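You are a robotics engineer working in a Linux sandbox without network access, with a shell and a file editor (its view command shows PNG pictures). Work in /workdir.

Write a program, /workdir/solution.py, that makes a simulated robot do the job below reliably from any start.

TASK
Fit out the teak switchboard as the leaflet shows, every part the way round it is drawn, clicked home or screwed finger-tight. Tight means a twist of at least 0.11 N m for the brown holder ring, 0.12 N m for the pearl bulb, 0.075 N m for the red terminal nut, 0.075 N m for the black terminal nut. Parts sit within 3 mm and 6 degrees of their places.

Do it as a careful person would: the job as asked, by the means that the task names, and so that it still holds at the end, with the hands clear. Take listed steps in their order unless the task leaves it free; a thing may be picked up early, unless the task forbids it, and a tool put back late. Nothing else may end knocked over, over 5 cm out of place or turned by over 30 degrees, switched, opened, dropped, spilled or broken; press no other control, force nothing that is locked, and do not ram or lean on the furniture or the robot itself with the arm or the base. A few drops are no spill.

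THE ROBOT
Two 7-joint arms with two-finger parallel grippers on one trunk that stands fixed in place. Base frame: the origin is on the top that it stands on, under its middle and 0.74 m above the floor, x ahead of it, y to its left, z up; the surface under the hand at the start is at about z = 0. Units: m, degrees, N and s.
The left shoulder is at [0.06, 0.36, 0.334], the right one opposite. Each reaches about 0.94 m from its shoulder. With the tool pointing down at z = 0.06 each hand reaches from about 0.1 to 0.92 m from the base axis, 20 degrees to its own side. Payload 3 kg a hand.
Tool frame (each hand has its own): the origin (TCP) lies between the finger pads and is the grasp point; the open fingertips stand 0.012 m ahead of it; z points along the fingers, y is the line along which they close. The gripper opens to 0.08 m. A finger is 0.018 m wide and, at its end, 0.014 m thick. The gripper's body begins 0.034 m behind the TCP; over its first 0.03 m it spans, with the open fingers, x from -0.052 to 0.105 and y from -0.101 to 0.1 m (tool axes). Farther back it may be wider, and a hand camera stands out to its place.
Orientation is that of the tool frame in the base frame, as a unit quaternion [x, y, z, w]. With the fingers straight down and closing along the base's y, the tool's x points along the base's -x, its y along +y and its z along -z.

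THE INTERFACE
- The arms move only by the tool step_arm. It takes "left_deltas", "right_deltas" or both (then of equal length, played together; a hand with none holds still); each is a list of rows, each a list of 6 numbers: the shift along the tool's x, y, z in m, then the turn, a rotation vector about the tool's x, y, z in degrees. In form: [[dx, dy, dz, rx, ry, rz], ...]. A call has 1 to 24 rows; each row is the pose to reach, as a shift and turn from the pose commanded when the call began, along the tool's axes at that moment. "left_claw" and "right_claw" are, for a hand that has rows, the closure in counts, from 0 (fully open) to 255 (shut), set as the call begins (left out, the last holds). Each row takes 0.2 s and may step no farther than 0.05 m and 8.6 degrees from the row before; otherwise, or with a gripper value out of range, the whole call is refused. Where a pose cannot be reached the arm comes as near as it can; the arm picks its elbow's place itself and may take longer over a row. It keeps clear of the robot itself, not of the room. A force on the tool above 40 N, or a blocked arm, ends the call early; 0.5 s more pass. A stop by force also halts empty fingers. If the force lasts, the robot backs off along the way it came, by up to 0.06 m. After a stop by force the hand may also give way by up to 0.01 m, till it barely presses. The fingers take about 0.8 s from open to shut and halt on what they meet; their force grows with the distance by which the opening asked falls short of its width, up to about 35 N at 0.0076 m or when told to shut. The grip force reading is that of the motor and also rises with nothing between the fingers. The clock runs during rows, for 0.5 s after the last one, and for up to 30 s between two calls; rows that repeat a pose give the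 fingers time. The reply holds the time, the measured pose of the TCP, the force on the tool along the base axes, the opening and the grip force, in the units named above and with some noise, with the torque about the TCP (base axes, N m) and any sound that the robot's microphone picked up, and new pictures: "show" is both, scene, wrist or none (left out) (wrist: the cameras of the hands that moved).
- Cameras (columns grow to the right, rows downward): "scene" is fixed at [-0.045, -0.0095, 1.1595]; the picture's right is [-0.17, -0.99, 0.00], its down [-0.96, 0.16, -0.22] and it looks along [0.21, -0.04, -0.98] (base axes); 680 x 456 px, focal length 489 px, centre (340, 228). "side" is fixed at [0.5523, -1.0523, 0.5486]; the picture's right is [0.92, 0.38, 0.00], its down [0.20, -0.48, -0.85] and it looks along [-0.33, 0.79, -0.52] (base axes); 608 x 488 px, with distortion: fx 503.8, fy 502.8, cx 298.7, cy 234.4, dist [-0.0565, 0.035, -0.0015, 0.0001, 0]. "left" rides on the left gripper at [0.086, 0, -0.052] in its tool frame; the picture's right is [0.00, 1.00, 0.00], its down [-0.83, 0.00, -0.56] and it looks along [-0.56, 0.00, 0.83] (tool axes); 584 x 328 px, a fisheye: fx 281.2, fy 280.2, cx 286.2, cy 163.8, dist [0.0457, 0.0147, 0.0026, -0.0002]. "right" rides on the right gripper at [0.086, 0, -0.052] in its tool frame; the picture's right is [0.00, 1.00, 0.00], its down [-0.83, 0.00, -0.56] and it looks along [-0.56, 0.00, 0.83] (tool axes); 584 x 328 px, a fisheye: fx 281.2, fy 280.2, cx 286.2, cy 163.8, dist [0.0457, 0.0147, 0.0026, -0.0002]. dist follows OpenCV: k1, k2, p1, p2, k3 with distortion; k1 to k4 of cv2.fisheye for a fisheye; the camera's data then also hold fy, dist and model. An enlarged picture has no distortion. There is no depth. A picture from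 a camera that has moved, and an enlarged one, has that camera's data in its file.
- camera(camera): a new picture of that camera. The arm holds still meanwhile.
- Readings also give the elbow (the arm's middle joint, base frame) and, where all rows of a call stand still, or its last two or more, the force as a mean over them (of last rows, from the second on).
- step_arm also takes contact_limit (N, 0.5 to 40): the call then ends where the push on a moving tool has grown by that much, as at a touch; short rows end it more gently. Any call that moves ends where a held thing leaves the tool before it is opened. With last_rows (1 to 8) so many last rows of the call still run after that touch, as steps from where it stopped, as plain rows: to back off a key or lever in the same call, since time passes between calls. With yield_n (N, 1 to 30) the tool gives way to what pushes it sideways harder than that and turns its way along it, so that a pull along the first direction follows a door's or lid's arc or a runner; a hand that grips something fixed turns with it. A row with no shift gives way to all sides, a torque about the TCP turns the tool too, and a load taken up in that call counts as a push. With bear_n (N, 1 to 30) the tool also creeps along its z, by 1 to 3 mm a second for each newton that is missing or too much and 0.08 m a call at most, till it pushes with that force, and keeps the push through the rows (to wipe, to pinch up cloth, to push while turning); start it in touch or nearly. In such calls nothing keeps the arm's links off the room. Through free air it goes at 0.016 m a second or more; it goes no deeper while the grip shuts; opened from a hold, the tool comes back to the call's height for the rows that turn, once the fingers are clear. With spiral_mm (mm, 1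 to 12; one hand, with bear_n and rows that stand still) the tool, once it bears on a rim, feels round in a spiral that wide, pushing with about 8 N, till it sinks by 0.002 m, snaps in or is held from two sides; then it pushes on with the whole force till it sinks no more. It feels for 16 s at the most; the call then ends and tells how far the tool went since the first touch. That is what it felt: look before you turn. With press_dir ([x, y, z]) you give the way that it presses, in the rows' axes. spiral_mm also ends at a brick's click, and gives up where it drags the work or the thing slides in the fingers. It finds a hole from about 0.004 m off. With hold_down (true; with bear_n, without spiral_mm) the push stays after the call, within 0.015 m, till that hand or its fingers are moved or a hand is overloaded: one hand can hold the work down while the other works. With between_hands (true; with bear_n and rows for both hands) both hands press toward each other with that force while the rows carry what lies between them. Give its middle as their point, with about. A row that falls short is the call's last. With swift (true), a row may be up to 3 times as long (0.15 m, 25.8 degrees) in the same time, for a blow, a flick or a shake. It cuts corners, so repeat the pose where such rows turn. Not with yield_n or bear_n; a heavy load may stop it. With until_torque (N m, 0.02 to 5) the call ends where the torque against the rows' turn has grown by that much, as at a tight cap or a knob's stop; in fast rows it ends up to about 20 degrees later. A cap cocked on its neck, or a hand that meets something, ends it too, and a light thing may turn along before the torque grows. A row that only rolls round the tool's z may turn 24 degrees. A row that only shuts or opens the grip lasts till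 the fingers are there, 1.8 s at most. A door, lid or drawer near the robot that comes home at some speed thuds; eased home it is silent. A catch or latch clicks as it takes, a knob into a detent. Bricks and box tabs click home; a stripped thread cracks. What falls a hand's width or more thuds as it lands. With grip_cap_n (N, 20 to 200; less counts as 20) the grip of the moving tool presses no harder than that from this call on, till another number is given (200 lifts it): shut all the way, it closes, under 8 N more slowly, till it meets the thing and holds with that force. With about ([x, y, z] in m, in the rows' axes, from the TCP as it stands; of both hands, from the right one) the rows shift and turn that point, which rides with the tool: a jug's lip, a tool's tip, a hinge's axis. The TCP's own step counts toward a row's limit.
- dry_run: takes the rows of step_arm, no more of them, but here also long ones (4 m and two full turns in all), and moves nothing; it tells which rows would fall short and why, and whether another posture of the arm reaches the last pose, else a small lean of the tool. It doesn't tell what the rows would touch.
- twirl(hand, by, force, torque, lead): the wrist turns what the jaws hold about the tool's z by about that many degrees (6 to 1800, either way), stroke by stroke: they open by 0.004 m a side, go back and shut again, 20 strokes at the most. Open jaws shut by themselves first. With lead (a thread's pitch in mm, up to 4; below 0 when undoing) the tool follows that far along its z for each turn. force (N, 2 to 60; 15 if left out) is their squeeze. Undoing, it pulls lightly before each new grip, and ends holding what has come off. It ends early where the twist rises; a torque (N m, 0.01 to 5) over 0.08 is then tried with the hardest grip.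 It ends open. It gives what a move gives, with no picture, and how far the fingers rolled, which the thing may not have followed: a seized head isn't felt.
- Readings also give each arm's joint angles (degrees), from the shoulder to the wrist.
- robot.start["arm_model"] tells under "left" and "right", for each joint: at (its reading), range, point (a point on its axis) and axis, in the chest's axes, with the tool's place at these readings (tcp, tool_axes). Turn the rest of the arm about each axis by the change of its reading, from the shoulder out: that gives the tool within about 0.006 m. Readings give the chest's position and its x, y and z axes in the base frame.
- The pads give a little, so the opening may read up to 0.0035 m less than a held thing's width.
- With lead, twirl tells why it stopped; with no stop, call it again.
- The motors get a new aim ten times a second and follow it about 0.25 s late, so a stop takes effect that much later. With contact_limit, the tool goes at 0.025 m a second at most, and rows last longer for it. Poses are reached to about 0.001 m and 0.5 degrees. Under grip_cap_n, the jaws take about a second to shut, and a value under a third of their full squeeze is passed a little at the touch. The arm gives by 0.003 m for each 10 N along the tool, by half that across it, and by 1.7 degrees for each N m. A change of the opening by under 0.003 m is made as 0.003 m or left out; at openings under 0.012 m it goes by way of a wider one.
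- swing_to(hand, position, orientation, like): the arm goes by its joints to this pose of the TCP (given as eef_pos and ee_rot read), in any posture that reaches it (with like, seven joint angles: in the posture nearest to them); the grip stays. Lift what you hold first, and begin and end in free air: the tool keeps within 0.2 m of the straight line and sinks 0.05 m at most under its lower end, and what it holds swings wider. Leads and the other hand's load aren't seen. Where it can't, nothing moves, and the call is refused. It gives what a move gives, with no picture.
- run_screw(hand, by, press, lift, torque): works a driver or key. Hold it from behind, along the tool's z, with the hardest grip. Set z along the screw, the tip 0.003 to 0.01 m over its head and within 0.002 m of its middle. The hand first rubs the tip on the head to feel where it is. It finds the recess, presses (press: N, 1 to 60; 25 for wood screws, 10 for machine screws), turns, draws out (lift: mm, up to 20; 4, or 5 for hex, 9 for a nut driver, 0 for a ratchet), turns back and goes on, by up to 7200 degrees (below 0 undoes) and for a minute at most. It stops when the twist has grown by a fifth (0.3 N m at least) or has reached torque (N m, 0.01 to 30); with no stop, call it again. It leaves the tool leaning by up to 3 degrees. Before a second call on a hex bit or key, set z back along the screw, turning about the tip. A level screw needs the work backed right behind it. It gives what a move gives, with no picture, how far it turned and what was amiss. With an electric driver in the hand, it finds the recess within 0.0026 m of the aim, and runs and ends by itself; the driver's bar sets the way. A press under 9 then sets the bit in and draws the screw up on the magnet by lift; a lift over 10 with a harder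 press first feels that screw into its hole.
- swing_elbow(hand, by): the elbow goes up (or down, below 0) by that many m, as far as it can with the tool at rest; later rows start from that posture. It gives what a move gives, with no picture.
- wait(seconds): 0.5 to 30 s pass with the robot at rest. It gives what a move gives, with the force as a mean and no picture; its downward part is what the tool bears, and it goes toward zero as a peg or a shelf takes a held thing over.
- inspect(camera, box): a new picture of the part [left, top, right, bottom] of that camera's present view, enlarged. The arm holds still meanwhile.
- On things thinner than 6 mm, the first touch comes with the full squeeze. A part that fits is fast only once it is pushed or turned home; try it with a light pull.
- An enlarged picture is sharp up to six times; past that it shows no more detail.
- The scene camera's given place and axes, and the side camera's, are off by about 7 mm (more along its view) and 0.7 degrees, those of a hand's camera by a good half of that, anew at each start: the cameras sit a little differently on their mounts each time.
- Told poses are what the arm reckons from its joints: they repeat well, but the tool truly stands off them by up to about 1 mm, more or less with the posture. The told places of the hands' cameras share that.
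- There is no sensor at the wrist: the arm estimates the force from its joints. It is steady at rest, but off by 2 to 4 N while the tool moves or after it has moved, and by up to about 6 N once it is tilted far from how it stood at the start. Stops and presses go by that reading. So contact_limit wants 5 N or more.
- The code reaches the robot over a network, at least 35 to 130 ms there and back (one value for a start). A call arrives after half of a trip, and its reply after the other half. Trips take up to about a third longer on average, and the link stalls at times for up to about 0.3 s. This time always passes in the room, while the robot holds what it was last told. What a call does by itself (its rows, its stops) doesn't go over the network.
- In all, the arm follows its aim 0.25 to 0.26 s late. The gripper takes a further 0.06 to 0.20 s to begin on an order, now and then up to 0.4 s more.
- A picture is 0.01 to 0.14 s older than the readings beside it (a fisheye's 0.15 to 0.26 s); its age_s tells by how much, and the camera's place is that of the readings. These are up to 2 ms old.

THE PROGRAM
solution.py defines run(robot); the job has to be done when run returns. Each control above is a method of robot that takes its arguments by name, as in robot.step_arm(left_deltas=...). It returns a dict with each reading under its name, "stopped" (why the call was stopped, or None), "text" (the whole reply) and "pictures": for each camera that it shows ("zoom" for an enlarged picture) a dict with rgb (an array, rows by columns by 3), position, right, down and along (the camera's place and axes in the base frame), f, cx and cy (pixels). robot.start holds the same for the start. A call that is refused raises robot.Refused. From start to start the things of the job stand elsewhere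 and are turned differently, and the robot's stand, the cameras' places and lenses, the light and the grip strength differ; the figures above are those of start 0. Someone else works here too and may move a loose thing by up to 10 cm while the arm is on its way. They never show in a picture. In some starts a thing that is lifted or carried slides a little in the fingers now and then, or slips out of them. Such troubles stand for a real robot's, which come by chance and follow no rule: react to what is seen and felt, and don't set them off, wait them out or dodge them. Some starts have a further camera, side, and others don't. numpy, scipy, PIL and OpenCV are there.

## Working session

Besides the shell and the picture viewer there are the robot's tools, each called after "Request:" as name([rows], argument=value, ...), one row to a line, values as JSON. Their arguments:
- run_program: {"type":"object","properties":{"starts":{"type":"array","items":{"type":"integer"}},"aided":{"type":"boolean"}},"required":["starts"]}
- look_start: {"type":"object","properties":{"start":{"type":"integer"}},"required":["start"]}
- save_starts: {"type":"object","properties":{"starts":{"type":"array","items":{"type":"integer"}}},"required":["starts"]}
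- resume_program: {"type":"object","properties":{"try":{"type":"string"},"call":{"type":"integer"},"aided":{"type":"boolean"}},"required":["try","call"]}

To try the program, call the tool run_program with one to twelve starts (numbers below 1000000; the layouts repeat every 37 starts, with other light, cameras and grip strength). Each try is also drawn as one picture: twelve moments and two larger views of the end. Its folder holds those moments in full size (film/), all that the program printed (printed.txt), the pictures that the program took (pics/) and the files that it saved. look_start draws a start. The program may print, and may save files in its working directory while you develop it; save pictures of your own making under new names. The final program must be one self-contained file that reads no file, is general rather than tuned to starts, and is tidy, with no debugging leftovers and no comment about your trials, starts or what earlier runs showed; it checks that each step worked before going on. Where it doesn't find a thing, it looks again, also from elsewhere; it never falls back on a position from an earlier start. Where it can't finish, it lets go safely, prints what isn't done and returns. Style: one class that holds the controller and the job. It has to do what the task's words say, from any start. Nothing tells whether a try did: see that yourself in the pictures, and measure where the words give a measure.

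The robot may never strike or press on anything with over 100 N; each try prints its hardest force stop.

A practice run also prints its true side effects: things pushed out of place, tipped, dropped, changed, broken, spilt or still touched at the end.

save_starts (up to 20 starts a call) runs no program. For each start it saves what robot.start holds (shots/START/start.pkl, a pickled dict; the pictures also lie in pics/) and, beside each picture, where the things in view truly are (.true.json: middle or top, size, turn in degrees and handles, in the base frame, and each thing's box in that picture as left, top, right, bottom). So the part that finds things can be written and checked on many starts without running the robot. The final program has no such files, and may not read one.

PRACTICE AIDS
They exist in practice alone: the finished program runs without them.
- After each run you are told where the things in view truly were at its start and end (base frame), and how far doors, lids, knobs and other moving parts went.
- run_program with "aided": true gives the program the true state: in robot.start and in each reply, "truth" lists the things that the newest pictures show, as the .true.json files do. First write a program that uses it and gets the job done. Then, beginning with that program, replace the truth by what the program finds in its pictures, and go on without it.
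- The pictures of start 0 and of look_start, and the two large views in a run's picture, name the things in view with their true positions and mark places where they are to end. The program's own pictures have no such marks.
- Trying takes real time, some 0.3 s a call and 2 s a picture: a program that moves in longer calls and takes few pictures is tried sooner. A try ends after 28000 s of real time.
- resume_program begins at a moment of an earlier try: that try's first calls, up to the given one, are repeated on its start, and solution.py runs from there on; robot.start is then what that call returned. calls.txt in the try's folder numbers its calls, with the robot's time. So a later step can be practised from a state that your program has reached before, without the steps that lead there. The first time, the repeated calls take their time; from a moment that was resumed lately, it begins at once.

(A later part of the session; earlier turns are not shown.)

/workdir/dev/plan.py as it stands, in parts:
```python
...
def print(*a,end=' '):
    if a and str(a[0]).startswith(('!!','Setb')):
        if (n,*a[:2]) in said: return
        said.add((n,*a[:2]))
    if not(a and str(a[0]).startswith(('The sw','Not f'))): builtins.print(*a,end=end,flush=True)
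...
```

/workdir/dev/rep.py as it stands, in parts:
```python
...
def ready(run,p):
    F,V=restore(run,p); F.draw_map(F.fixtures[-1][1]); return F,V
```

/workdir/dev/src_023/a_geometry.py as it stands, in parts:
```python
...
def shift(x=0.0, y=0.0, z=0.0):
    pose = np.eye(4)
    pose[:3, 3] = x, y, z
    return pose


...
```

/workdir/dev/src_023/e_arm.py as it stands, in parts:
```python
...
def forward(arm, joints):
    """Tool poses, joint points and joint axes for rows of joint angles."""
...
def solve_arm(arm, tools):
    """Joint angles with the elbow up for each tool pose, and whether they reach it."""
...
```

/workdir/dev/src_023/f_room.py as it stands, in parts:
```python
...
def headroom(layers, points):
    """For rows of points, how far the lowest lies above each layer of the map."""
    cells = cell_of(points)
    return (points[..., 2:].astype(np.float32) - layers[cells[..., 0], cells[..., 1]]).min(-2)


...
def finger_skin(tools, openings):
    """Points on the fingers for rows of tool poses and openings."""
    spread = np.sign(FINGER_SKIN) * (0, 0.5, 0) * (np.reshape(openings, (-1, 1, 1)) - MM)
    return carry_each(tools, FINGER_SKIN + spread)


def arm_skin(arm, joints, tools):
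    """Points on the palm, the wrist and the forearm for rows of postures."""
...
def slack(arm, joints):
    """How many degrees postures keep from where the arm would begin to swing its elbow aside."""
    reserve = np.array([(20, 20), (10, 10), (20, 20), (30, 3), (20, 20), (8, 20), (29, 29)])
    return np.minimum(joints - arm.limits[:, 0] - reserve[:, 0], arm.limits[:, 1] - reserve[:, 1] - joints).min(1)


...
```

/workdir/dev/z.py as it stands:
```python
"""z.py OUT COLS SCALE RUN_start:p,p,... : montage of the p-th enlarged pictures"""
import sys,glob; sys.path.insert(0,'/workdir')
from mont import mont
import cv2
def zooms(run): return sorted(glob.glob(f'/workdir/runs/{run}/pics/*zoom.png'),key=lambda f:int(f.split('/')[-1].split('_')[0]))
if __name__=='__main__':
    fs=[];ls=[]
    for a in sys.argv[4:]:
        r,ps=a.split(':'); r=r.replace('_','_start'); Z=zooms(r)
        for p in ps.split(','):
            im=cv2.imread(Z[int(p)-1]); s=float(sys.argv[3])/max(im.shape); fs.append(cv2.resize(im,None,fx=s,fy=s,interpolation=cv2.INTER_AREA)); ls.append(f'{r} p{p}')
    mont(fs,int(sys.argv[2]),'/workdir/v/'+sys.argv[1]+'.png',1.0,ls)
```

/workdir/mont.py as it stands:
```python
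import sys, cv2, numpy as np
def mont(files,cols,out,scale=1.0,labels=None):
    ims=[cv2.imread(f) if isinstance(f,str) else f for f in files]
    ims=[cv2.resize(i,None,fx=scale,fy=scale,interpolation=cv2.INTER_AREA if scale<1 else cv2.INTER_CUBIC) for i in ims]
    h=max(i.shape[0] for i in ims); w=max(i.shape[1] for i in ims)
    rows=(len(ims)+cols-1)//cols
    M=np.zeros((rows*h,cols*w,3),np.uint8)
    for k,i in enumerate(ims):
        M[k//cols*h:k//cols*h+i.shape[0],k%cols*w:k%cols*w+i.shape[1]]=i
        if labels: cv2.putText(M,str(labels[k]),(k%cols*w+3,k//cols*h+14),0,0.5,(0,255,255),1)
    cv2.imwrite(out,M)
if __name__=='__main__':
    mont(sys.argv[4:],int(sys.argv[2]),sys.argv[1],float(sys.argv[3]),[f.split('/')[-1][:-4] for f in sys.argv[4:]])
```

View /workdir/v/a.png

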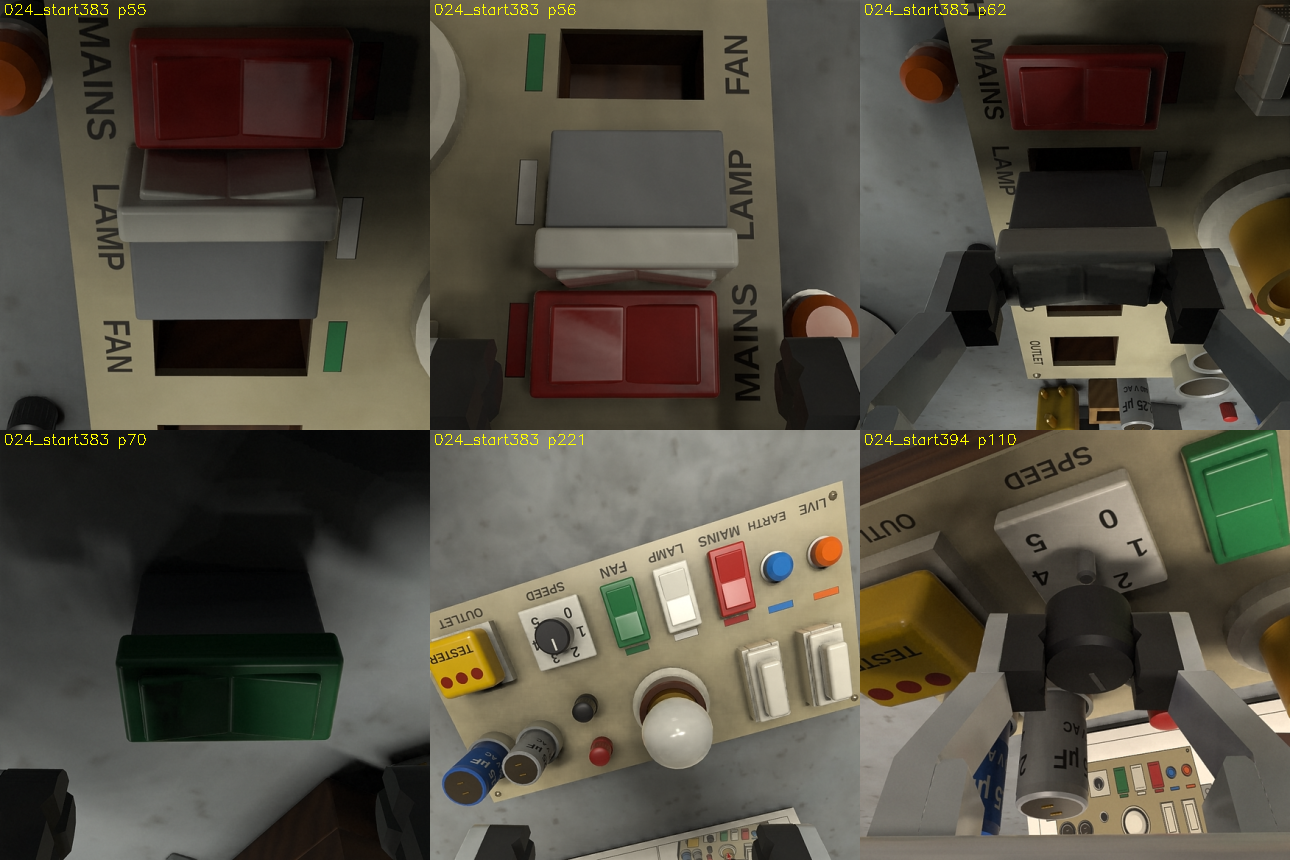

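```bash
cd /workdir; cat > /tmp/t15.py <<'EOF'
exec(open('/workdir/dev/rep.py').read())
F,V=ready('024_start394',110); l=V(110).l; a=F.arms['right']; print(a.limits.T); q=solve_arm(a,np.array([l['tool'],shift(z=-0.023)@l['tool']]))[0]; print(q,slack(a,q))
room=F.room(); T=(shift(z=-0.023)@l['tool'])[None]; print(T[0,:3,3],headroom(room.layers,arm_skin(a,q[1:],T))*1e3,headroom(room.layers,finger_skin(T,0.03))*1e3)
print(forward(a,np.array([[-6,7,42,166,-34,9,90.]]))[1])
EOF
OMP_NUM_THREADS=1 python /tmp/t15.py; grep -h "let go" runs/02[134]_*/log.txt | sed 's/.*\[//; s/\]//' | awk '{if ($7>78||$7<-168||$6<10) print}' | head -30 | tr '\n' ';'; echo; grep -h "passed its limit" runs/0*/log.txt | sed -E 's/.*step_arm (bear)? ?the force on the tool passed its limit at ([0-9]+).*/\1 \2/' | tr '\n' ';'; echo; sed -n '/PICK red nut/,$p' runs/024_start380/log.txt | grep -v "  rest \|measured\|  load" | cut -c1-200
```

```text
[[-164.  -99. -164.    6. -164.  -33. -209.]
 [ 164.   99.  164.  174.  164.  179.  119.]]
[[ 44.72  -2.31   0.01 169.59  -0.16  12.56  67.13]
 [ 44.77   3.82  -0.06 168.77  -0.23   7.25  67.19]] [1.41 2.23]
[ 0.29 -0.13  0.07] [[25.95 25.95 25.31 20.14]] [[  4.02   4.02  -5.54 -19.95]]
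[[[ 0.06 -0.36  0.33]
  [ 0.06 -0.36  0.33]
  [ 0.1  -0.36  0.65]
  [ 0.16 -0.32  0.64]
  [ 0.26 -0.21  0.27]
  [ 0.26 -0.21  0.27]
  [ 0.29 -0.13  0.17]]]
 18  29  15 143  -9  -8 -19;  25   27   15  136   49    9 -100; 30  21  18 144 -14   9 -27; -10   26    7  136   86    2 -106; 23  26 -39 148 -56  -3 -74; 19  21   4 146  44   5 -80; 50   9  -9 163  12   7 -61; 15   8  12 165 -17   6 -44; 14   9  15 163 -21   7   5;-31  27  29 147 -21  -3 -29; 10   7  12 168 -20   4  -2; 49  29  28 143  14  -2 -62; 19   7  28 169 -44   4  17; 17   9  15 162 -16   8 -41; -17   26   -2  142   -6    9 -133; 54  27  17 147   9 -10 -31; 33   6  -2 168   2   5 -61; 16  26  35 135 -35  26  81;-20  28   3 140  34   5 -67; 12  27   0 147  19 -13  -6; 12   7  10 168 -16   4  -4; 45  18   6 142  -5  19  79; 41  20  11 144   3   9 -41; -2  59  59 149  11 -16 -95; 69  27   3 141 -10   9  22;  9  28  -5 143  45 -10 -11; 81  24  -6 144   0   2  15;-66  40  40 144 -34  -3 -45; -7  27   2 140  38   5 -72; -1  29   8 133  61   3 -85;
  [step_arm real 1.1 sim 1.4] stopped in row 1 (left hand): the force on the tool passed its limit at 40 N (the readings are from after the stop); the commanded pose is now the measured one;  [step_arm real 4.5 sim 6.4] stopped in row 3 (left hand): the force on the tool passed its limit at 40 N (the readings are from after the stop); the commanded pose is now the measured one;TEXT time_s: 85.9 | left_eef_pos: [0.3418, 0.1529, 0.0544] | left_wrist_force: [-0.6, 0.5, 2.1] | left_mean force: [-0.18, 0.59, 8.6] | left_wrist_torque: [0.15, 0.05, -0.16] | left_grip_width: 0.0046 | left_gripper_force: 0.0 | the left tool went since the first touch: [0.0001, 0.0047, 0.0] | stops so far: 1, the hardest at 40 N | stopped in row 3 (left hand): the force on the tool passed its limit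 at 40 N (the readings are from after the stop); the commanded pose is now the measured one;step_arm stopped in row 10 (left hand): the force on the tool passed its limit at 40 N (the readings are from after the stop); the commanded pose is now the measured one stopped in row 10 (left hand): the force on the tool passed its limit at 40 N (the readings are from after the stop); the commanded pose is now the measured one;time_s: 20.3 | left_eef_pos: [0.3914, 0.3604, 0.0149] | left_wrist_force: [-0.8, 0.5, 1.1] | left_wrist_torque: [0.02, -0.1, 0.08] | left_grip_width: 0.0046 | left_joint angles: [6.9, 18.8, -5.8, 152.7, 4.7, 28.4, -3.6] | left joints allow a turn about the tool's z of: [250.0, -160.0] | stops so far: 1, the hardest at 40 N | stopped in row 10 (left hand): the force on the tool passed its limit at 40 N (the readings are from after the stop); the commanded pose is now the measured one;bear 40; 40;bear 40;bear 40;bear 40;bear 40; 40;Setback: the left hand did not get through: stopped in row 7 (left hand): the force on the tool passed its limit at 40 N (the readings are from after the stop); the commanded pose is now the measured one.; 50; 45;Setback: the left hand did not get through: stopped in row 3 (left hand): the force on the tool passed its limit at 45 N (the readings are from after the stop); the commanded pose is now the measured one.;bear 41;bear 40; 40;bear 40;[498 p119 1154s]    twirl  the force on the tool passed its limit at 40 N (the readings are from after the stop) [] 726.0 [416.4  82.   63.8] 47.1;[499 p119 1182s]    twirl  the force on the tool passed its limit at 40 N (the readings are from after the stop) [] 330.0 [416.1  82.   63.8] 47.1;bear 40;[1090 p259 1694s]    twirl  the force on the tool passed its limit at 40 N (the readings are from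 after the stop) [] 1070.0 [415.6  81.9  68. ] 47.2;bear 45; 40; 40;bear 40; 40; 40;[7 p0 6s]    swing_to  the force on the tool passed its limit at 40 N (the readings are from after the stop) []  [652.3 173.2 376.8] 80.0; 40; 40;bear 40;bear 40;bear 40;bear 40; 43;Setback: the right hand did not get through: stopped in row 4 (right hand): the force on the tool passed its limit at 43 N (the readings are from after the stop); the commanded pose is now the measured one.;bear 40;bear 43;bear 41; 68;bear 56;
[361 p73 586s] PICK red nut right move 3.3 cpu 40
[365 p74 595s] hunt 0s tester:NONE
[371 p76 603s]   took right 15.0 lean 27 [ 12   9  -7 159  74  29  24]
   held [ 0.2  0.1 -0.2] 0.1 1.0
[378 p78 616s]   let go [ 499.6 -550.1    0. ] off [ 0.6  0.4 -0. ] [  5  30 -26 136 -60  14 -47]
[380 p78 619s] PICK red nut right fit 0.4 cpu 42
[389 p81 629s]   took right 14.3 lean 0 [-16  22  -5 140   5  18 -57]
[391 p81 634s]    step_arm  the held thing left the tool ['heard: thud']  [ 386.6 -182.3  150.1] 0.0
Setback: the red nut slipped out of the fingers.
[452 p97 706s] hunt 1s red nut:0.94@[ 389 -349    7]/180
[452 p97 706s] PICK red nut right move 11.7 cpu 49
[472 p100 754s]   took right 14.4 lean 45 [ -1  27  -1 131   9  66   4]
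   held [ 0.1 -0.   0.2] -0.2 0.96
[479 p102 769s]   let go [530.1 259.1  11.5] off [-0.3  0.6  2.1] [ 33  63  23  80   0  20 -49]
[481 p102 772s] PICK red nut left move 11.3 cpu 59
[502 p105 815s]   took left 14.1 lean 45 [  1  28  -5 131  68  52  26]
   held [ 1.3 -0.1  0. ] 0.3 0.62
[509 p107 830s]   let go [530.1 264.6   2.5] off [0.1 0.  0.2] [   3   28    4  134   61   28 -140]
[511 p107 833s] PICK red nut left fit 0.4 cpu 61
[514 p108 835s] hunt 0s blue capacitor:NONE
[520 p110 843s]   took left 15.0 lean 0 [ 28  22 -13 139  16  19 -60]
   held [-1.4 -0.1 -0.3] -0.1 0.66
   board [-0.4 -0.1] 0.89
[525 p111 852s]    step_arm  the force on the tool changed by as much as was asked []  [ 384.2 -181.7   71.8] 15.0
[526 p111 869s]    step_arm bear  []  [ 384.6 -178.8   71.3] 15.0
   held [ 1.2  0.3 -2. ] -2.1 1.0
   board [-0.  -0.2] 0.9
[531 p112 873s]    step_arm  the force on the tool changed by as much as was asked []  [ 387.  -182.8   71.7] 15.0
[532 p112 890s]    step_arm bear  []  [ 392.4 -180.4   70.8] 15.0
   held [ 1.9  0.1 -2. ] -2.6 1.0
   board [-0.5 -0.1] 0.92
[537 p113 894s]    step_arm  the force on the tool changed by as much as was asked []  [ 386.1 -183.1   71.6] 15.0
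[538 p113 912s]    step_arm bear  []  [ 387.8 -175.    70.6] 15.0
Setback: the red nut does not find its thread.
[542 p114 919s] hunt 0s blue capacitor:NONE
   held [ 1.5  0.1 -1.9] -2.4 1.0
[545 p115 924s]   let go [530.1 259.8   0. ] off [ 0.1 -0.6  1.5] [ 24  28  -9 137  10  16 -54]
[547 p115 927s] PICK red nut right fit 1.1 cpu 64
[560 p116 954s] hunt 0s blue capacitor:NONE
[578 p118 992s]   took left 15.0 lean 45 [  3  25  -3 137  87  44  25]
[582 p119 1002s] hunt 0s blue capacitor:NONE
   held [-0.4 -0.3 -0. ] -0.1 0.66
[585 p120 1006s]   let go [530.1 335.6  11.5] off [ 0.7 -0.6  1.9] [  -3   28    2  133   56   31 -143]
[587 p120 1009s] PICK red nut left move 4.8 cpu 70
[590 p121 1013s] hunt 0s red nut:0.80@[533 337   7]/0 blue capacitor:NONE
[598 p123 1025s]   took left 13.7 lean 27 [   1   23   -4  134   50   38 -142]
[600 p123 1029s]    step_arm  the held thing left the tool ['heard: thud']  [500.2 388.  231.6] 0.0
Setback: the red nut slipped out of the fingers.
[660 p139 1097s] hunt 3s red nut:NONE blue capacitor:0.89@[ 470 -206   28]/0
[721 p155 1173s] hunt 2s red nut:NONE
[782 p171 1256s] hunt 2s red nut:NONE
Stopped: the red nut is nowhere to be seen.
Not fitted: red nut, black nut, grey capacitor, blue capacitor, tester, knob, holder ring, bulb.
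real 2181 cpu 90 MB 233
```

```bash
cd /workdir; ls; wc -l src/*; cat build.sh
```

```text
SIMLIMIT
__pycache__
build.sh
dev
mont.py
pics
runs
shots
solution.py
src
start0
v
   170 src/a_geometry.py
   215 src/b_shapes.py
   167 src/c_edges.py
    86 src/d_board.py
   241 src/d_parts.py
    50 src/e_arm.py
   120 src/f_room.py
   176 src/g_plans.py
   698 src/h_robot.py
  1923 total
#!/bin/sh
# build.sh [extra files]: src/*.py (+ dev harness) -> solution.py
cd /workdir; python - "$@" <<'P'
import glob,sys
open('solution.py','w').write('\n\n\n'.join(open(f).read().strip('\n') for f in sorted(glob.glob('src/*.py'))+sys.argv[1:])+'\n')
P
python -m py_compile solution.py && wc -l solution.py
```

```bash
cd /workdir; cat src/h_robot.py | sed -n 1,420p
```

```text
# ---------------------------------------------------------------- the controller and the job

MOUNT = shift(0.086, 0, -0.052) @ turn(y=-34.25) @ turn(z=90)   # a hand's camera in its tool frame
SIGHT = turn(y=-26)[:3, 2]              # the middle of what that camera sees past the fingers
# Where a hand looks over the table from: its bearing and distance from its shoulder, and its tilt.
LOOKOUTS = ((-65, 0.33, 26), (-42, 0.47, 12), (-8, 0.47, 12), (0, 0.33, 26), (30, 0.47, 12), (65, 0.33, 26))
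PARKED = (120, 0.42, 12)                # turned this far, a shoulder leaves the other hand most room
LOOKOUT_HEIGHT = 0.38
WIDE_OPEN = 0.0805
ATTEMPTS = 16                           # for each part


def placed(things):
    return [(SHAPES[thing.kind].solids, thing.pose) for thing in things if thing.pose is not None]


class Fitter:
    """Drives the robot through the leaflet's steps. A step that goes wrong raises RuntimeError."""

    def __init__(self, robot):
        self.robot = robot
        self.readings = robot.start
        self.arms = {hand: read_arm(robot.start["arm_model"][hand], robot.start["chest position"]) for hand in HANDS}
        self.board = self.fixtures = self.relief = None
        self.draw_map()
        # For each camera: the error of its mount, the colour it gives to grey and where it sees the board.
        self.eyes = {hand: Record(error=np.eye(4), grey=np.ones(3), board=None) for hand in HANDS}
        # A thing that is `tumbled` may be any way up; one that is `loose` may lean on something.
        unknown = Record(pose=None, lost=True, fitted=False, tumbled=False, loose=0.0, seat=None)
        self.parts = [amended(unknown, kind=seat.kind, seat=seat, tumbled=seat.kind == "tester") for seat in SEATS]
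        self.round_rest = amended(unknown, kind="round rest")
        self.things = [*self.parts, self.round_rest, amended(unknown, kind="square rest")]
        self.mirages = []                               # sightings that a close look did not bear out
        self.snags = {hand: [] for hand in HANDS}       # poses of a hand that did not work out
        self.hand = HANDS[0]                            # the hand at work; the other one is parked
        self.bound_for = None                           # the grasp or set-down that it is making for
        self.load = None
        self.sounds = ""                                # what has been heard since a part was offered to its seat

    # ------------------------------------------------------------ moving

    def call(self, control, **arguments):
        try:
            reply = getattr(self.robot, control)(**arguments)
        except self.robot.Refused as refusal:
            raise RuntimeError(f"{control} was refused: {refusal}") from None
        if "left_eef_pos" in reply:
            self.readings = reply
        self.sounds += "".join(re.findall(r"heard:(.*)", reply["text"])).replace("click", "snap")
        return reply

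    @property
    def tool(self):
        pose = shift(*self.readings[self.hand + "_eef_pos"])
        pose[:3, :3] = Rotation.from_quat(self.readings[self.hand + "_ee_rot"]).as_matrix()
        return pose

    @property
    def opening(self):
        return self.readings[self.hand + "_grip_width"]

    @property
    def clicked(self):
        return self.sounds.count("snap") > self.sounds.count("pop")

    def others(self, thing):
        return [other for other in self.things if other is not thing]

    def draw_map(self, leaflet=None):
        """Note what stands fast: the robot and, once the leaflet is found, the bench with all on it."""
        self.fixtures = [(TRUNK, UPRIGHT)] + [(ARM_FOOT, shift(*arm.shoulder[:2])) for arm in self.arms.values()]
        self.relief = np.zeros(MAP_CELLS, np.float32)
        for solids, pose in self.fixtures:
            pile_up(self.relief, solids, pose, 5 * MM if solids is TRUNK else 20 * MM)
        if leaflet is not None:
            self.fixtures += [(BOARD.solids, self.board), (LEAFLET.solids, leaflet)]
            for solids, pose in (*self.fixtures[-2:], (BESIDE_TABLE, self.board), ([BEHIND_LEAFLET], leaflet)):
                pile_up(self.relief, solids, pose, 3 * MM if pose is leaflet else 0)

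    def room(self, without=None):
        """What the planning has to know of the surroundings."""
        relief = self.relief.copy()
        for solids, pose in placed(self.others(without)):
            pile_up(relief, solids, pose)
        return Record(layers=widen(relief), arms=self.arms, snags=self.snags, board=self.board)

    def rows(self, poses):
        """Poses as the robot takes them; their turns run on past half a circle."""
        rows, swing = [], np.zeros(3)
        for change in inverse(self.tool) @ np.array(poses):
            least = rotation_vector(change)
            swing = least + 360 * unit(least) * round((swing - least) @ unit(least) / 360)
            rows.append([*change[:3, 3].tolist(), *swing.tolist()])
        return {self.hand + "_deltas": rows}

    def shortfall(self, poses):
        """By how much the working hand would miss some poses on a way through them; a degree counts as a millimetre."""
        poses = poses[::-1][::1 + len(poses) // 24][::-1]
        text = self.call("dry_run", **self.rows(poses))["text"]
        return max((float(length) + MM * float(angle) + MM
                    for length, angle in re.findall(r"short by ([\d.]+) m and ([\d.]+)", text)), default=0.0)

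    def step(self, poses, opening=None, **options):
        """One call that takes the hand through some poses."""
        if opening is not None:
            options[self.hand + "_claw"] = int(np.clip(round(255 * (1 - opening / WIDE_OPEN)), 0, 255))
        return self.call("step_arm", **self.rows(poses), **options)

    def follow(self, poses, goal, **options):
        """Go through some poses and come to rest at a goal. Only a touch that was asked for may end that early."""
        poses = [*poses, goal, goal]
        for first in range(0, len(poses) - 1, 23):
            piece = poses[first:first + 24]
            stopped = self.step(piece, **options)["stopped"]
            self.check_load()
            if stopped and "contact_limit" in options:
                return
            if stopped or not close(self.tool, piece[-1], 0.012, 3):
                raise RuntimeError(f"the {self.hand} hand did not get through: {stopped or 'it fell short'}")

    def slide(self, goal, stride=0.02, **options):
        self.follow(paced(np.array([self.tool, goal]), stride), goal, **options)

    def feel(self, goal, by_way_of=None):
        """Go gently toward a pose till something is touched; returns the distance that is left."""
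        corner = self.tool if by_way_of is None else by_way_of
        self.follow(paced(np.array([self.tool, corner, goal]), 3.5 * MM), goal, contact_limit=7)
        return apart(self.tool, goal)[0]

    def travel(self, goal, floor=0.0, opening=None):
        cargo = np.zeros((0, 3))
        if self.load:
            cargo = carry(inverse(self.load.grasp), skin(SHAPES[self.load.thing.kind].solids, 0.012))
        tried = {}
        for rows in routes(self.room(), self.hand, self.tool, goal, max(self.opening, opening or 0), cargo, floor):
            tried.setdefault(self.shortfall(rows), rows)
            if 0 in tried:
                break
        if not tried:
            raise RuntimeError(f"the {self.hand} hand has no free way")
        self.follow(tried[min(tried)], goal, opening=opening)

    def lookout(self, bearing, distance, tilt):
        shoulder = self.arms[self.hand].shoulder
        return (shift(*shoulder[:2], LOOKOUT_HEIGHT) @ turn(z=np.sign(shoulder[1]) * bearing)
                @ shift(distance) @ turn(y=tilt) @ DOWN)

    def posture(self, pose):
        return solve_arm(self.arms[self.hand], pose[None])[0][0]

    def twisted(self):
        """Whether the arm has strayed from the posture with the elbow up, which the planning counts on."""
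        return np.abs(self.posture(self.tool) - self.readings[self.hand + "_joint angles"]).max() > 25

    def take_post(self, post, floor=0.2, opening=None):
        """Take the hand to a pose high in free air, and untwist the arm there."""
        for stuck in (False, True):
            with contextlib.suppress(RuntimeError):
                if stuck:
                    self.call("swing_elbow", hand=self.hand, by=0.4)
                    self.slide(shift(z=max(0, 0.22 - self.tool[2, 3])) @ self.tool)
                if opening or not close(self.tool, post, 0.02, 5):
                    self.travel(post, floor, opening)
                break
        with contextlib.suppress(RuntimeError):
            if self.tool[2, 3] > 0.18 and (self.twisted() or not close(self.tool, post, 0.02, 5)):
                self.call("swing_to", hand=self.hand, position=post[:3, 3].tolist(), like=self.posture(post).tolist(),
                          orientation=Rotation.from_matrix(post[:3, :3]).as_quat().tolist())
        if not close(self.tool, post, 0.02, 5):
            raise RuntimeError(f"the {self.hand} hand does not get into free air")

    def face(self, pose):
        """Take the hand to a lookout that lies toward a pose."""
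        shoulder = self.arms[self.hand].shoulder
        bearing = np.sign(shoulder[1]) * np.degrees(np.arctan2(*(pose[:3, 3] - shoulder)[1::-1]))
        self.take_post(self.lookout(np.clip(bearing, -42, 42), 0.45, 12), LOOKOUT_HEIGHT if self.board is None else 0.2)

    def park(self):
        if not close(self.tool, self.lookout(*PARKED), 0.02, 5):
            self.face(self.tool)
            self.take_post(self.lookout(*PARKED), LOOKOUT_HEIGHT)

    def use(self, hand):
        if hand != self.hand:
            self.park()
            self.hand = hand

    def hover(self, thing, way):
        """Bring an empty hand to where it looks at a thing before taking it."""
        self.use(way.hand)
        grasp = thing.pose @ way.grasp
        if self.tool[2, 3] > 0.3 or (self.twisted() and not close(self.tool, grasp, 0.15, 180)):
            self.face(grasp)
        self.bound_for = grasp
        if not close(self.tool, withdrawn(grasp, HOVER), 0.004, 3):
            self.travel(withdrawn(grasp, HOVER), opening=way.opening)

    def back_off(self):
        """Rise from where the hand has worked, no farther than to where it looked from."""
        worked, self.bound_for = self.bound_for, None
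        if worked is not None and close(self.tool, worked, HOVER - 0.01, 181):
            self.slide(withdrawn(self.tool, min(HOVER - apart(self.tool, worked)[0], 0.05)), 0.012)

        self.step([self.tool], opening)

    def check_load(self):
        if self.load and self.opening < 0.005:
            thing, self.load = self.load.thing, None
            thing.lost = thing.tumbled = True
            self.bound_for = None
            raise RuntimeError(f"the {thing.kind} slipped out of the fingers")

    def let_go(self, pose, gap):
        """Open the fingers and leave the load at a pose."""
        load, self.load = self.load, None
        load.thing.pose, load.thing.loose = pose, 0.0
        self.set_grip(load.width + 2 * gap)

    # ------------------------------------------------------------ looking

    def look(self, point, radius):
        """An enlarged picture, by the working hand's camera, of what lies about a point."""
        lens = self.robot.start["pictures"][self.hand]
        size = np.array(lens["rgb"].shape[1::-1])
        ray = carry(inverse(self.tool @ MOUNT), point)
        middle = np.clip((lens["cx"], lens["cy"]) + lens["f"] * unit(ray[:2]) * np.arccos(unit(ray)[2]), 40, size - 40)
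        half = np.minimum(lens["f"] * np.arctan(radius / np.linalg.norm(ray)), np.minimum(middle, size - middle))
        box = [int(edge) for edge in (*middle - half, *middle + half)]
        view = make_view(self.call("inspect", camera=self.hand, box=box)["pictures"]["zoom"])
        view.eye, view.fingers = self.eyes[self.hand], [(fingers(self.opening), self.tool)]
        view.pose = view.told @ view.eye.error
        return view

    def cargo(self):
        return [(SHAPES[self.load.thing.kind].solids, self.tool @ inverse(self.load.grasp))] if self.load else []

    def sweep(self, swerve):
        """Pictures of the whole table by both hands; swerve turns their lookouts aside."""
        views = []
        for hand in (self.hand, *set(HANDS) - {self.hand}):
            self.use(hand)
            for bearing, distance, tilt in LOOKOUTS:
                self.take_post(self.lookout(bearing + swerve, distance, tilt), LOOKOUT_HEIGHT, WIDE_OPEN)
                views.append(self.look(carry(self.tool, MOUNT[:3, 3] + SIGHT), 0.6))
        return views

    def vantages(self, point, distance, rolls, tilts):
        """Poses from which the working hand can look at a point, those with a middling roll and tilt first."""
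        arm = self.arms[self.hand]
        bearing = np.degrees(np.arctan2(*(point - arm.shoulder)[1::-1]))
        ways = [Record(hand=self.hand, opening=WIDE_OPEN, cost=(abs(roll - np.mean(rolls)) + abs(tilt - np.mean(tilts))) / 10,
                       grasp=turn(z=bearing - arm.sense * roll) @ turn(y=tilt) @ DOWN @ shift(*-MOUNT[:3, 3] - distance * SIGHT))
                for roll in rolls for tilt in tilts]
        return [shift(*point) @ way.grasp for way in possible(self.room(), ways, shift(*point))]

    def circle_board(self, swerve):
        """Pictures of the board by the working hand, from all the sides that it can get to."""
        middle, views = self.board[:3, 3], []
        for roll, tilt in ((50, 15), (-20, 26), (-90, 5), (-160, 0)):
            for pose in self.vantages(middle, 0.27, roll + swerve + np.arange(-30, 31, 15), tilt + np.arange(-30, 31, 10))[:1]:
                self.travel(pose, 0.2)
                views.append(self.look(middle, 0.15))
        return views

    def peer_at(self, thing):
        """Move the hand for a second look at a thing, to where the least of it is hidden."""
        spots = carry(thing.pose, SHAPES[thing.kind].spots)

        def drawback(tool):
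            lens = carry(tool, MOUNT[:3, 3])
            covered = [np.less(*pierce(carry(inverse(pose), lens), (spots - lens) @ pose[:3, :3], body))
                       for solids, pose in self.fixtures + placed(self.others(thing)) for body in solids]
            return np.any(covered, 0).mean() + apart(tool, self.tool)[1] / 1000

        aside = shift(z=0.02) @ self.tool @ shift(x=-0.04)
        self.travel(min([aside, *self.vantages(middle_of(thing), 0.2, range(-180, 91, 30), range(-14, 57, 10))], key=drawback))

    def get_bearings(self, swerve):
        """Find the board and the leaflet, learn how the cameras sit, and find the parts."""
        for self.hand in sorted(HANDS, key=lambda hand: -self.readings[hand + "_eef_pos"][2]):
            self.park()
        views = self.sweep(swerve)
        board, support = find_board(views)
        if support < 0.35:
            raise RuntimeError("the board is not to be seen")
        self.board = board
        self.draw_map(find_leaflet(views, board))
        for hand in HANDS:
            self.use(hand)
            eye, nearer = self.eyes[hand], self.circle_board(swerve)
            views += nearer
            eye.board, eye.error, support = calibrate(
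                [view for view in views if view.eye is eye and glimpse(view, board[:3, 3])[1]], board)
            if support < 0.6 or not nearer:
                raise RuntimeError(f"the {hand} camera does not show the board clearly")
        self.board = between(*(eye.board for eye in self.eyes.values()), [0.5])[0]
        for view in views:
            view.pose = view.told @ view.eye.error
        self.draw_map(find_leaflet(views, self.board))
        for eye in self.eyes.values():
            grey = np.median(np.vstack([self.see_table(view) for view in views if view.eye is eye]), 0)
            eye.grey = grey / grey.mean()
        self.take_stock(views, zeal=1)

    def see_table(self, view):
        """Mark where a view shows the table; returns the colours there."""
        view.depth = depth_of(view, self.fixtures + view.fingers + self.cargo())
        view.table = depth_of(view, [([TABLE], self.board)]) < view.depth
        return cv2.resize(view.rgb, view.table.shape[::-1], interpolation=cv2.INTER_AREA)[view.table]

    def take_stock(self, views, zeal=0.85):
        """Check the loose things that some views should show, and look in them for those that are lost.

        zeal scales the merit of each sighting; from 1 on, the search takes in the unlikely places too.
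        """
        for view in views:
            self.see_table(view)
            study(view, view.table, view.eye.grey)
        for thing in self.things:
            if thing.pose is not None and not thing.fitted:
                clear = [amended(view, depth=np.minimum(view.depth, depth_of(view, placed(self.others(thing)))))
                         for view in views if glimpse(view, middle_of(thing))[1]]
                if any(share_shown(view, SHAPES[thing.kind], thing.pose) > 0.9 for view in clear):
                    thing.lost = fit_resting(clear, SHAPES[thing.kind], thing.pose)[1] < 0.3 or (thing.lost and zeal >= 1)
        lost = [thing for thing in self.things if thing.lost]
        for thing, one in zip(lost, self.hunt(views, lost, zeal)):
            if one:
                thing.pose, thing.loose, thing.lost = one.pose, one.loose, False
                thing.tumbled |= lean(one.pose) > 20

    def hunt(self, views, lost, zeal):
        """A sighting, or None, for each lost thing: standing, else lying, else leaning, else on the board."""
        found, chosen = [], [None] * len(lost)
        for stage, enough in enumerate((1, 1, 0.7, 0.55)[:4 if zeal >= 1 else 2]):
            settled = [one and (one.merit > enough * max(zeal, 1) or not thing.tumbled) for thing, one in zip(lost, chosen)]
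            kinds = {thing.kind for thing, sure in zip(lost, settled) if not sure and (thing.seat or stage == 0)}
            known = [thing for thing in self.things if not thing.lost] + list(itertools.compress(chosen, settled))
            for view in views if kinds else []:
                ground = view.table if stage < 3 else depth_of(view, [(BOARD.solids, self.board)]) < FAR
                view.unexplained = cv2.resize(np.float32(ground & (depth_of(view, placed(known)) == FAR)), tuple(view.size // 2))
            for kind in sorted(kinds):
                for form, stances in guises(SHAPES[kind], stage):
                    for one in sightings(views, form, stances, 10 * (stage > 1)):
                        one.kind = kind
                        one.merit *= self.credit(one, known) * zeal * (0.9 if one.loose else 1)
                        found.append(one)
            chosen = share_out(found, [thing.kind for thing in lost])
        return chosen

    def credit(self, one, known):
        """How far to believe a sighting: not at all inside something else, and less where one has misled."""
        middle, form = middle_of(one), SHAPES[one.kind]
        core = carry(one.pose, (form.middle + skin(form.solids, 8 * MM)) / 2)
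        inside = core[:, 2] < 0
        for solids, pose in self.fixtures + placed(other for other in known if (one.kind, other.kind) != ("bulb", "round rest")):
            for body in solids:
                inside |= (carry(inverse(pose), core) @ body.planes[:, :3].T + body.planes[:, 3]).max(1) < 2 * MM
        if inside.mean() > 0.15:
            return 0.0
        return 0.7 ** sum(mirage.kind == one.kind and np.linalg.norm(middle_of(mirage) - middle) < 0.01
                          and mirage.pose[:3, 2] @ one.pose[:3, 2] > 0.9 for mirage in self.mirages)

    def doubt(self, thing):
        self.mirages.append(amended(thing))
        thing.lost = True

    def search(self, thing):
        """Look for a lost thing all over the table and the board, each time from other places."""
        for swerve, zeal in ((0, 1), (12, 1.15), (-10, 1.4)):
            self.take_stock(self.sweep(swerve) + self.circle_board(swerve), zeal)
            if not thing.lost:
                return
        raise LookupError(f"the {thing.kind} is nowhere to be seen")

    def look_at(self, thing):
        view = self.look(middle_of(thing), SHAPES[thing.kind].radius + 0.02)
        view.depth = depth_of(view, self.fixtures + view.fingers + self.cargo() + placed(self.others(thing)))
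        view.blocked = share_shown(view, SHAPES[thing.kind], thing.pose) < 0.5
        return view

    def measure(self, thing, views, changes=()):
        """Measure where a thing rests; changes are turns of it that might suit the views better."""
        form = SHAPES[thing.kind]

        def fitted(pose, trust):
            pose, support = fit_resting(views, form, pose, (5, 4, 3, 2, 1.2, 1), thing.loose)
            edges = sum(len(outline(view, form, inverse(view.pose) @ pose, MM)[0]) for view in views)
            return max(support + trust - 0.55, 0) * edges + support, pose, support

        fits = [fitted(thing.pose, 0.015)]
        fits += [fitted(turned_over(amended(thing, pose=fits[0][1]), change), 0) for change in changes]
        if changes and max(fit[2] for fit in fits) < 0.75:
            fits += [fitted(pose, -0.05) for pose in poses_at(thing)]
        _, pose, support = max(fits, key=lambda fit: fit[0])
        if support < 0.42:
            self.doubt(thing)
            raise RuntimeError(f"the {thing.kind} is not where it seemed to be")
        thing.pose = pose

    def tell_apart(self, thing, view):
        """The two square modules look alike from afar, but only the outlet has deep black holes."""
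        twins = {part.kind: part for part in self.parts if part.kind in ("regulator", "outlet") and not part.fitted}
        if len(twins) == 2 and thing.kind in twins and lean(thing.pose) < 20:
            if (read_ink(view, SHAPES["outlet"], thing.pose)[1] > 0.45) != (thing.kind == "outlet"):
                for part, other in zip(twins.values(), [amended(twin) for twin in reversed(twins.values())]):
                    part.pose, part.lost, part.tumbled, part.loose = other.pose, other.lost, other.tumbled, other.loose
                self.bound_for = None
                raise RuntimeError("the regulator and the outlet were taken for each other")

    def examine(self, thing):
        """From above a thing, see that it is still there and which way up and round it is. Returns the view."""
        form, expected = SHAPES[thing.kind], middle_of(thing)
        self.take_stock([self.look(expected, 0.18)])
        if np.linalg.norm(middle_of(thing) - expected) > 0.015:
            raise RuntimeError(f"the {thing.kind} has moved")
        changes = [turn(y=flip) @ turn(z=spin) for flip in (0, 180) for spin in range(0, form.alike or 90, 90)]
        for again in (False, True):
            if again:
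                self.peer_at(thing)
```

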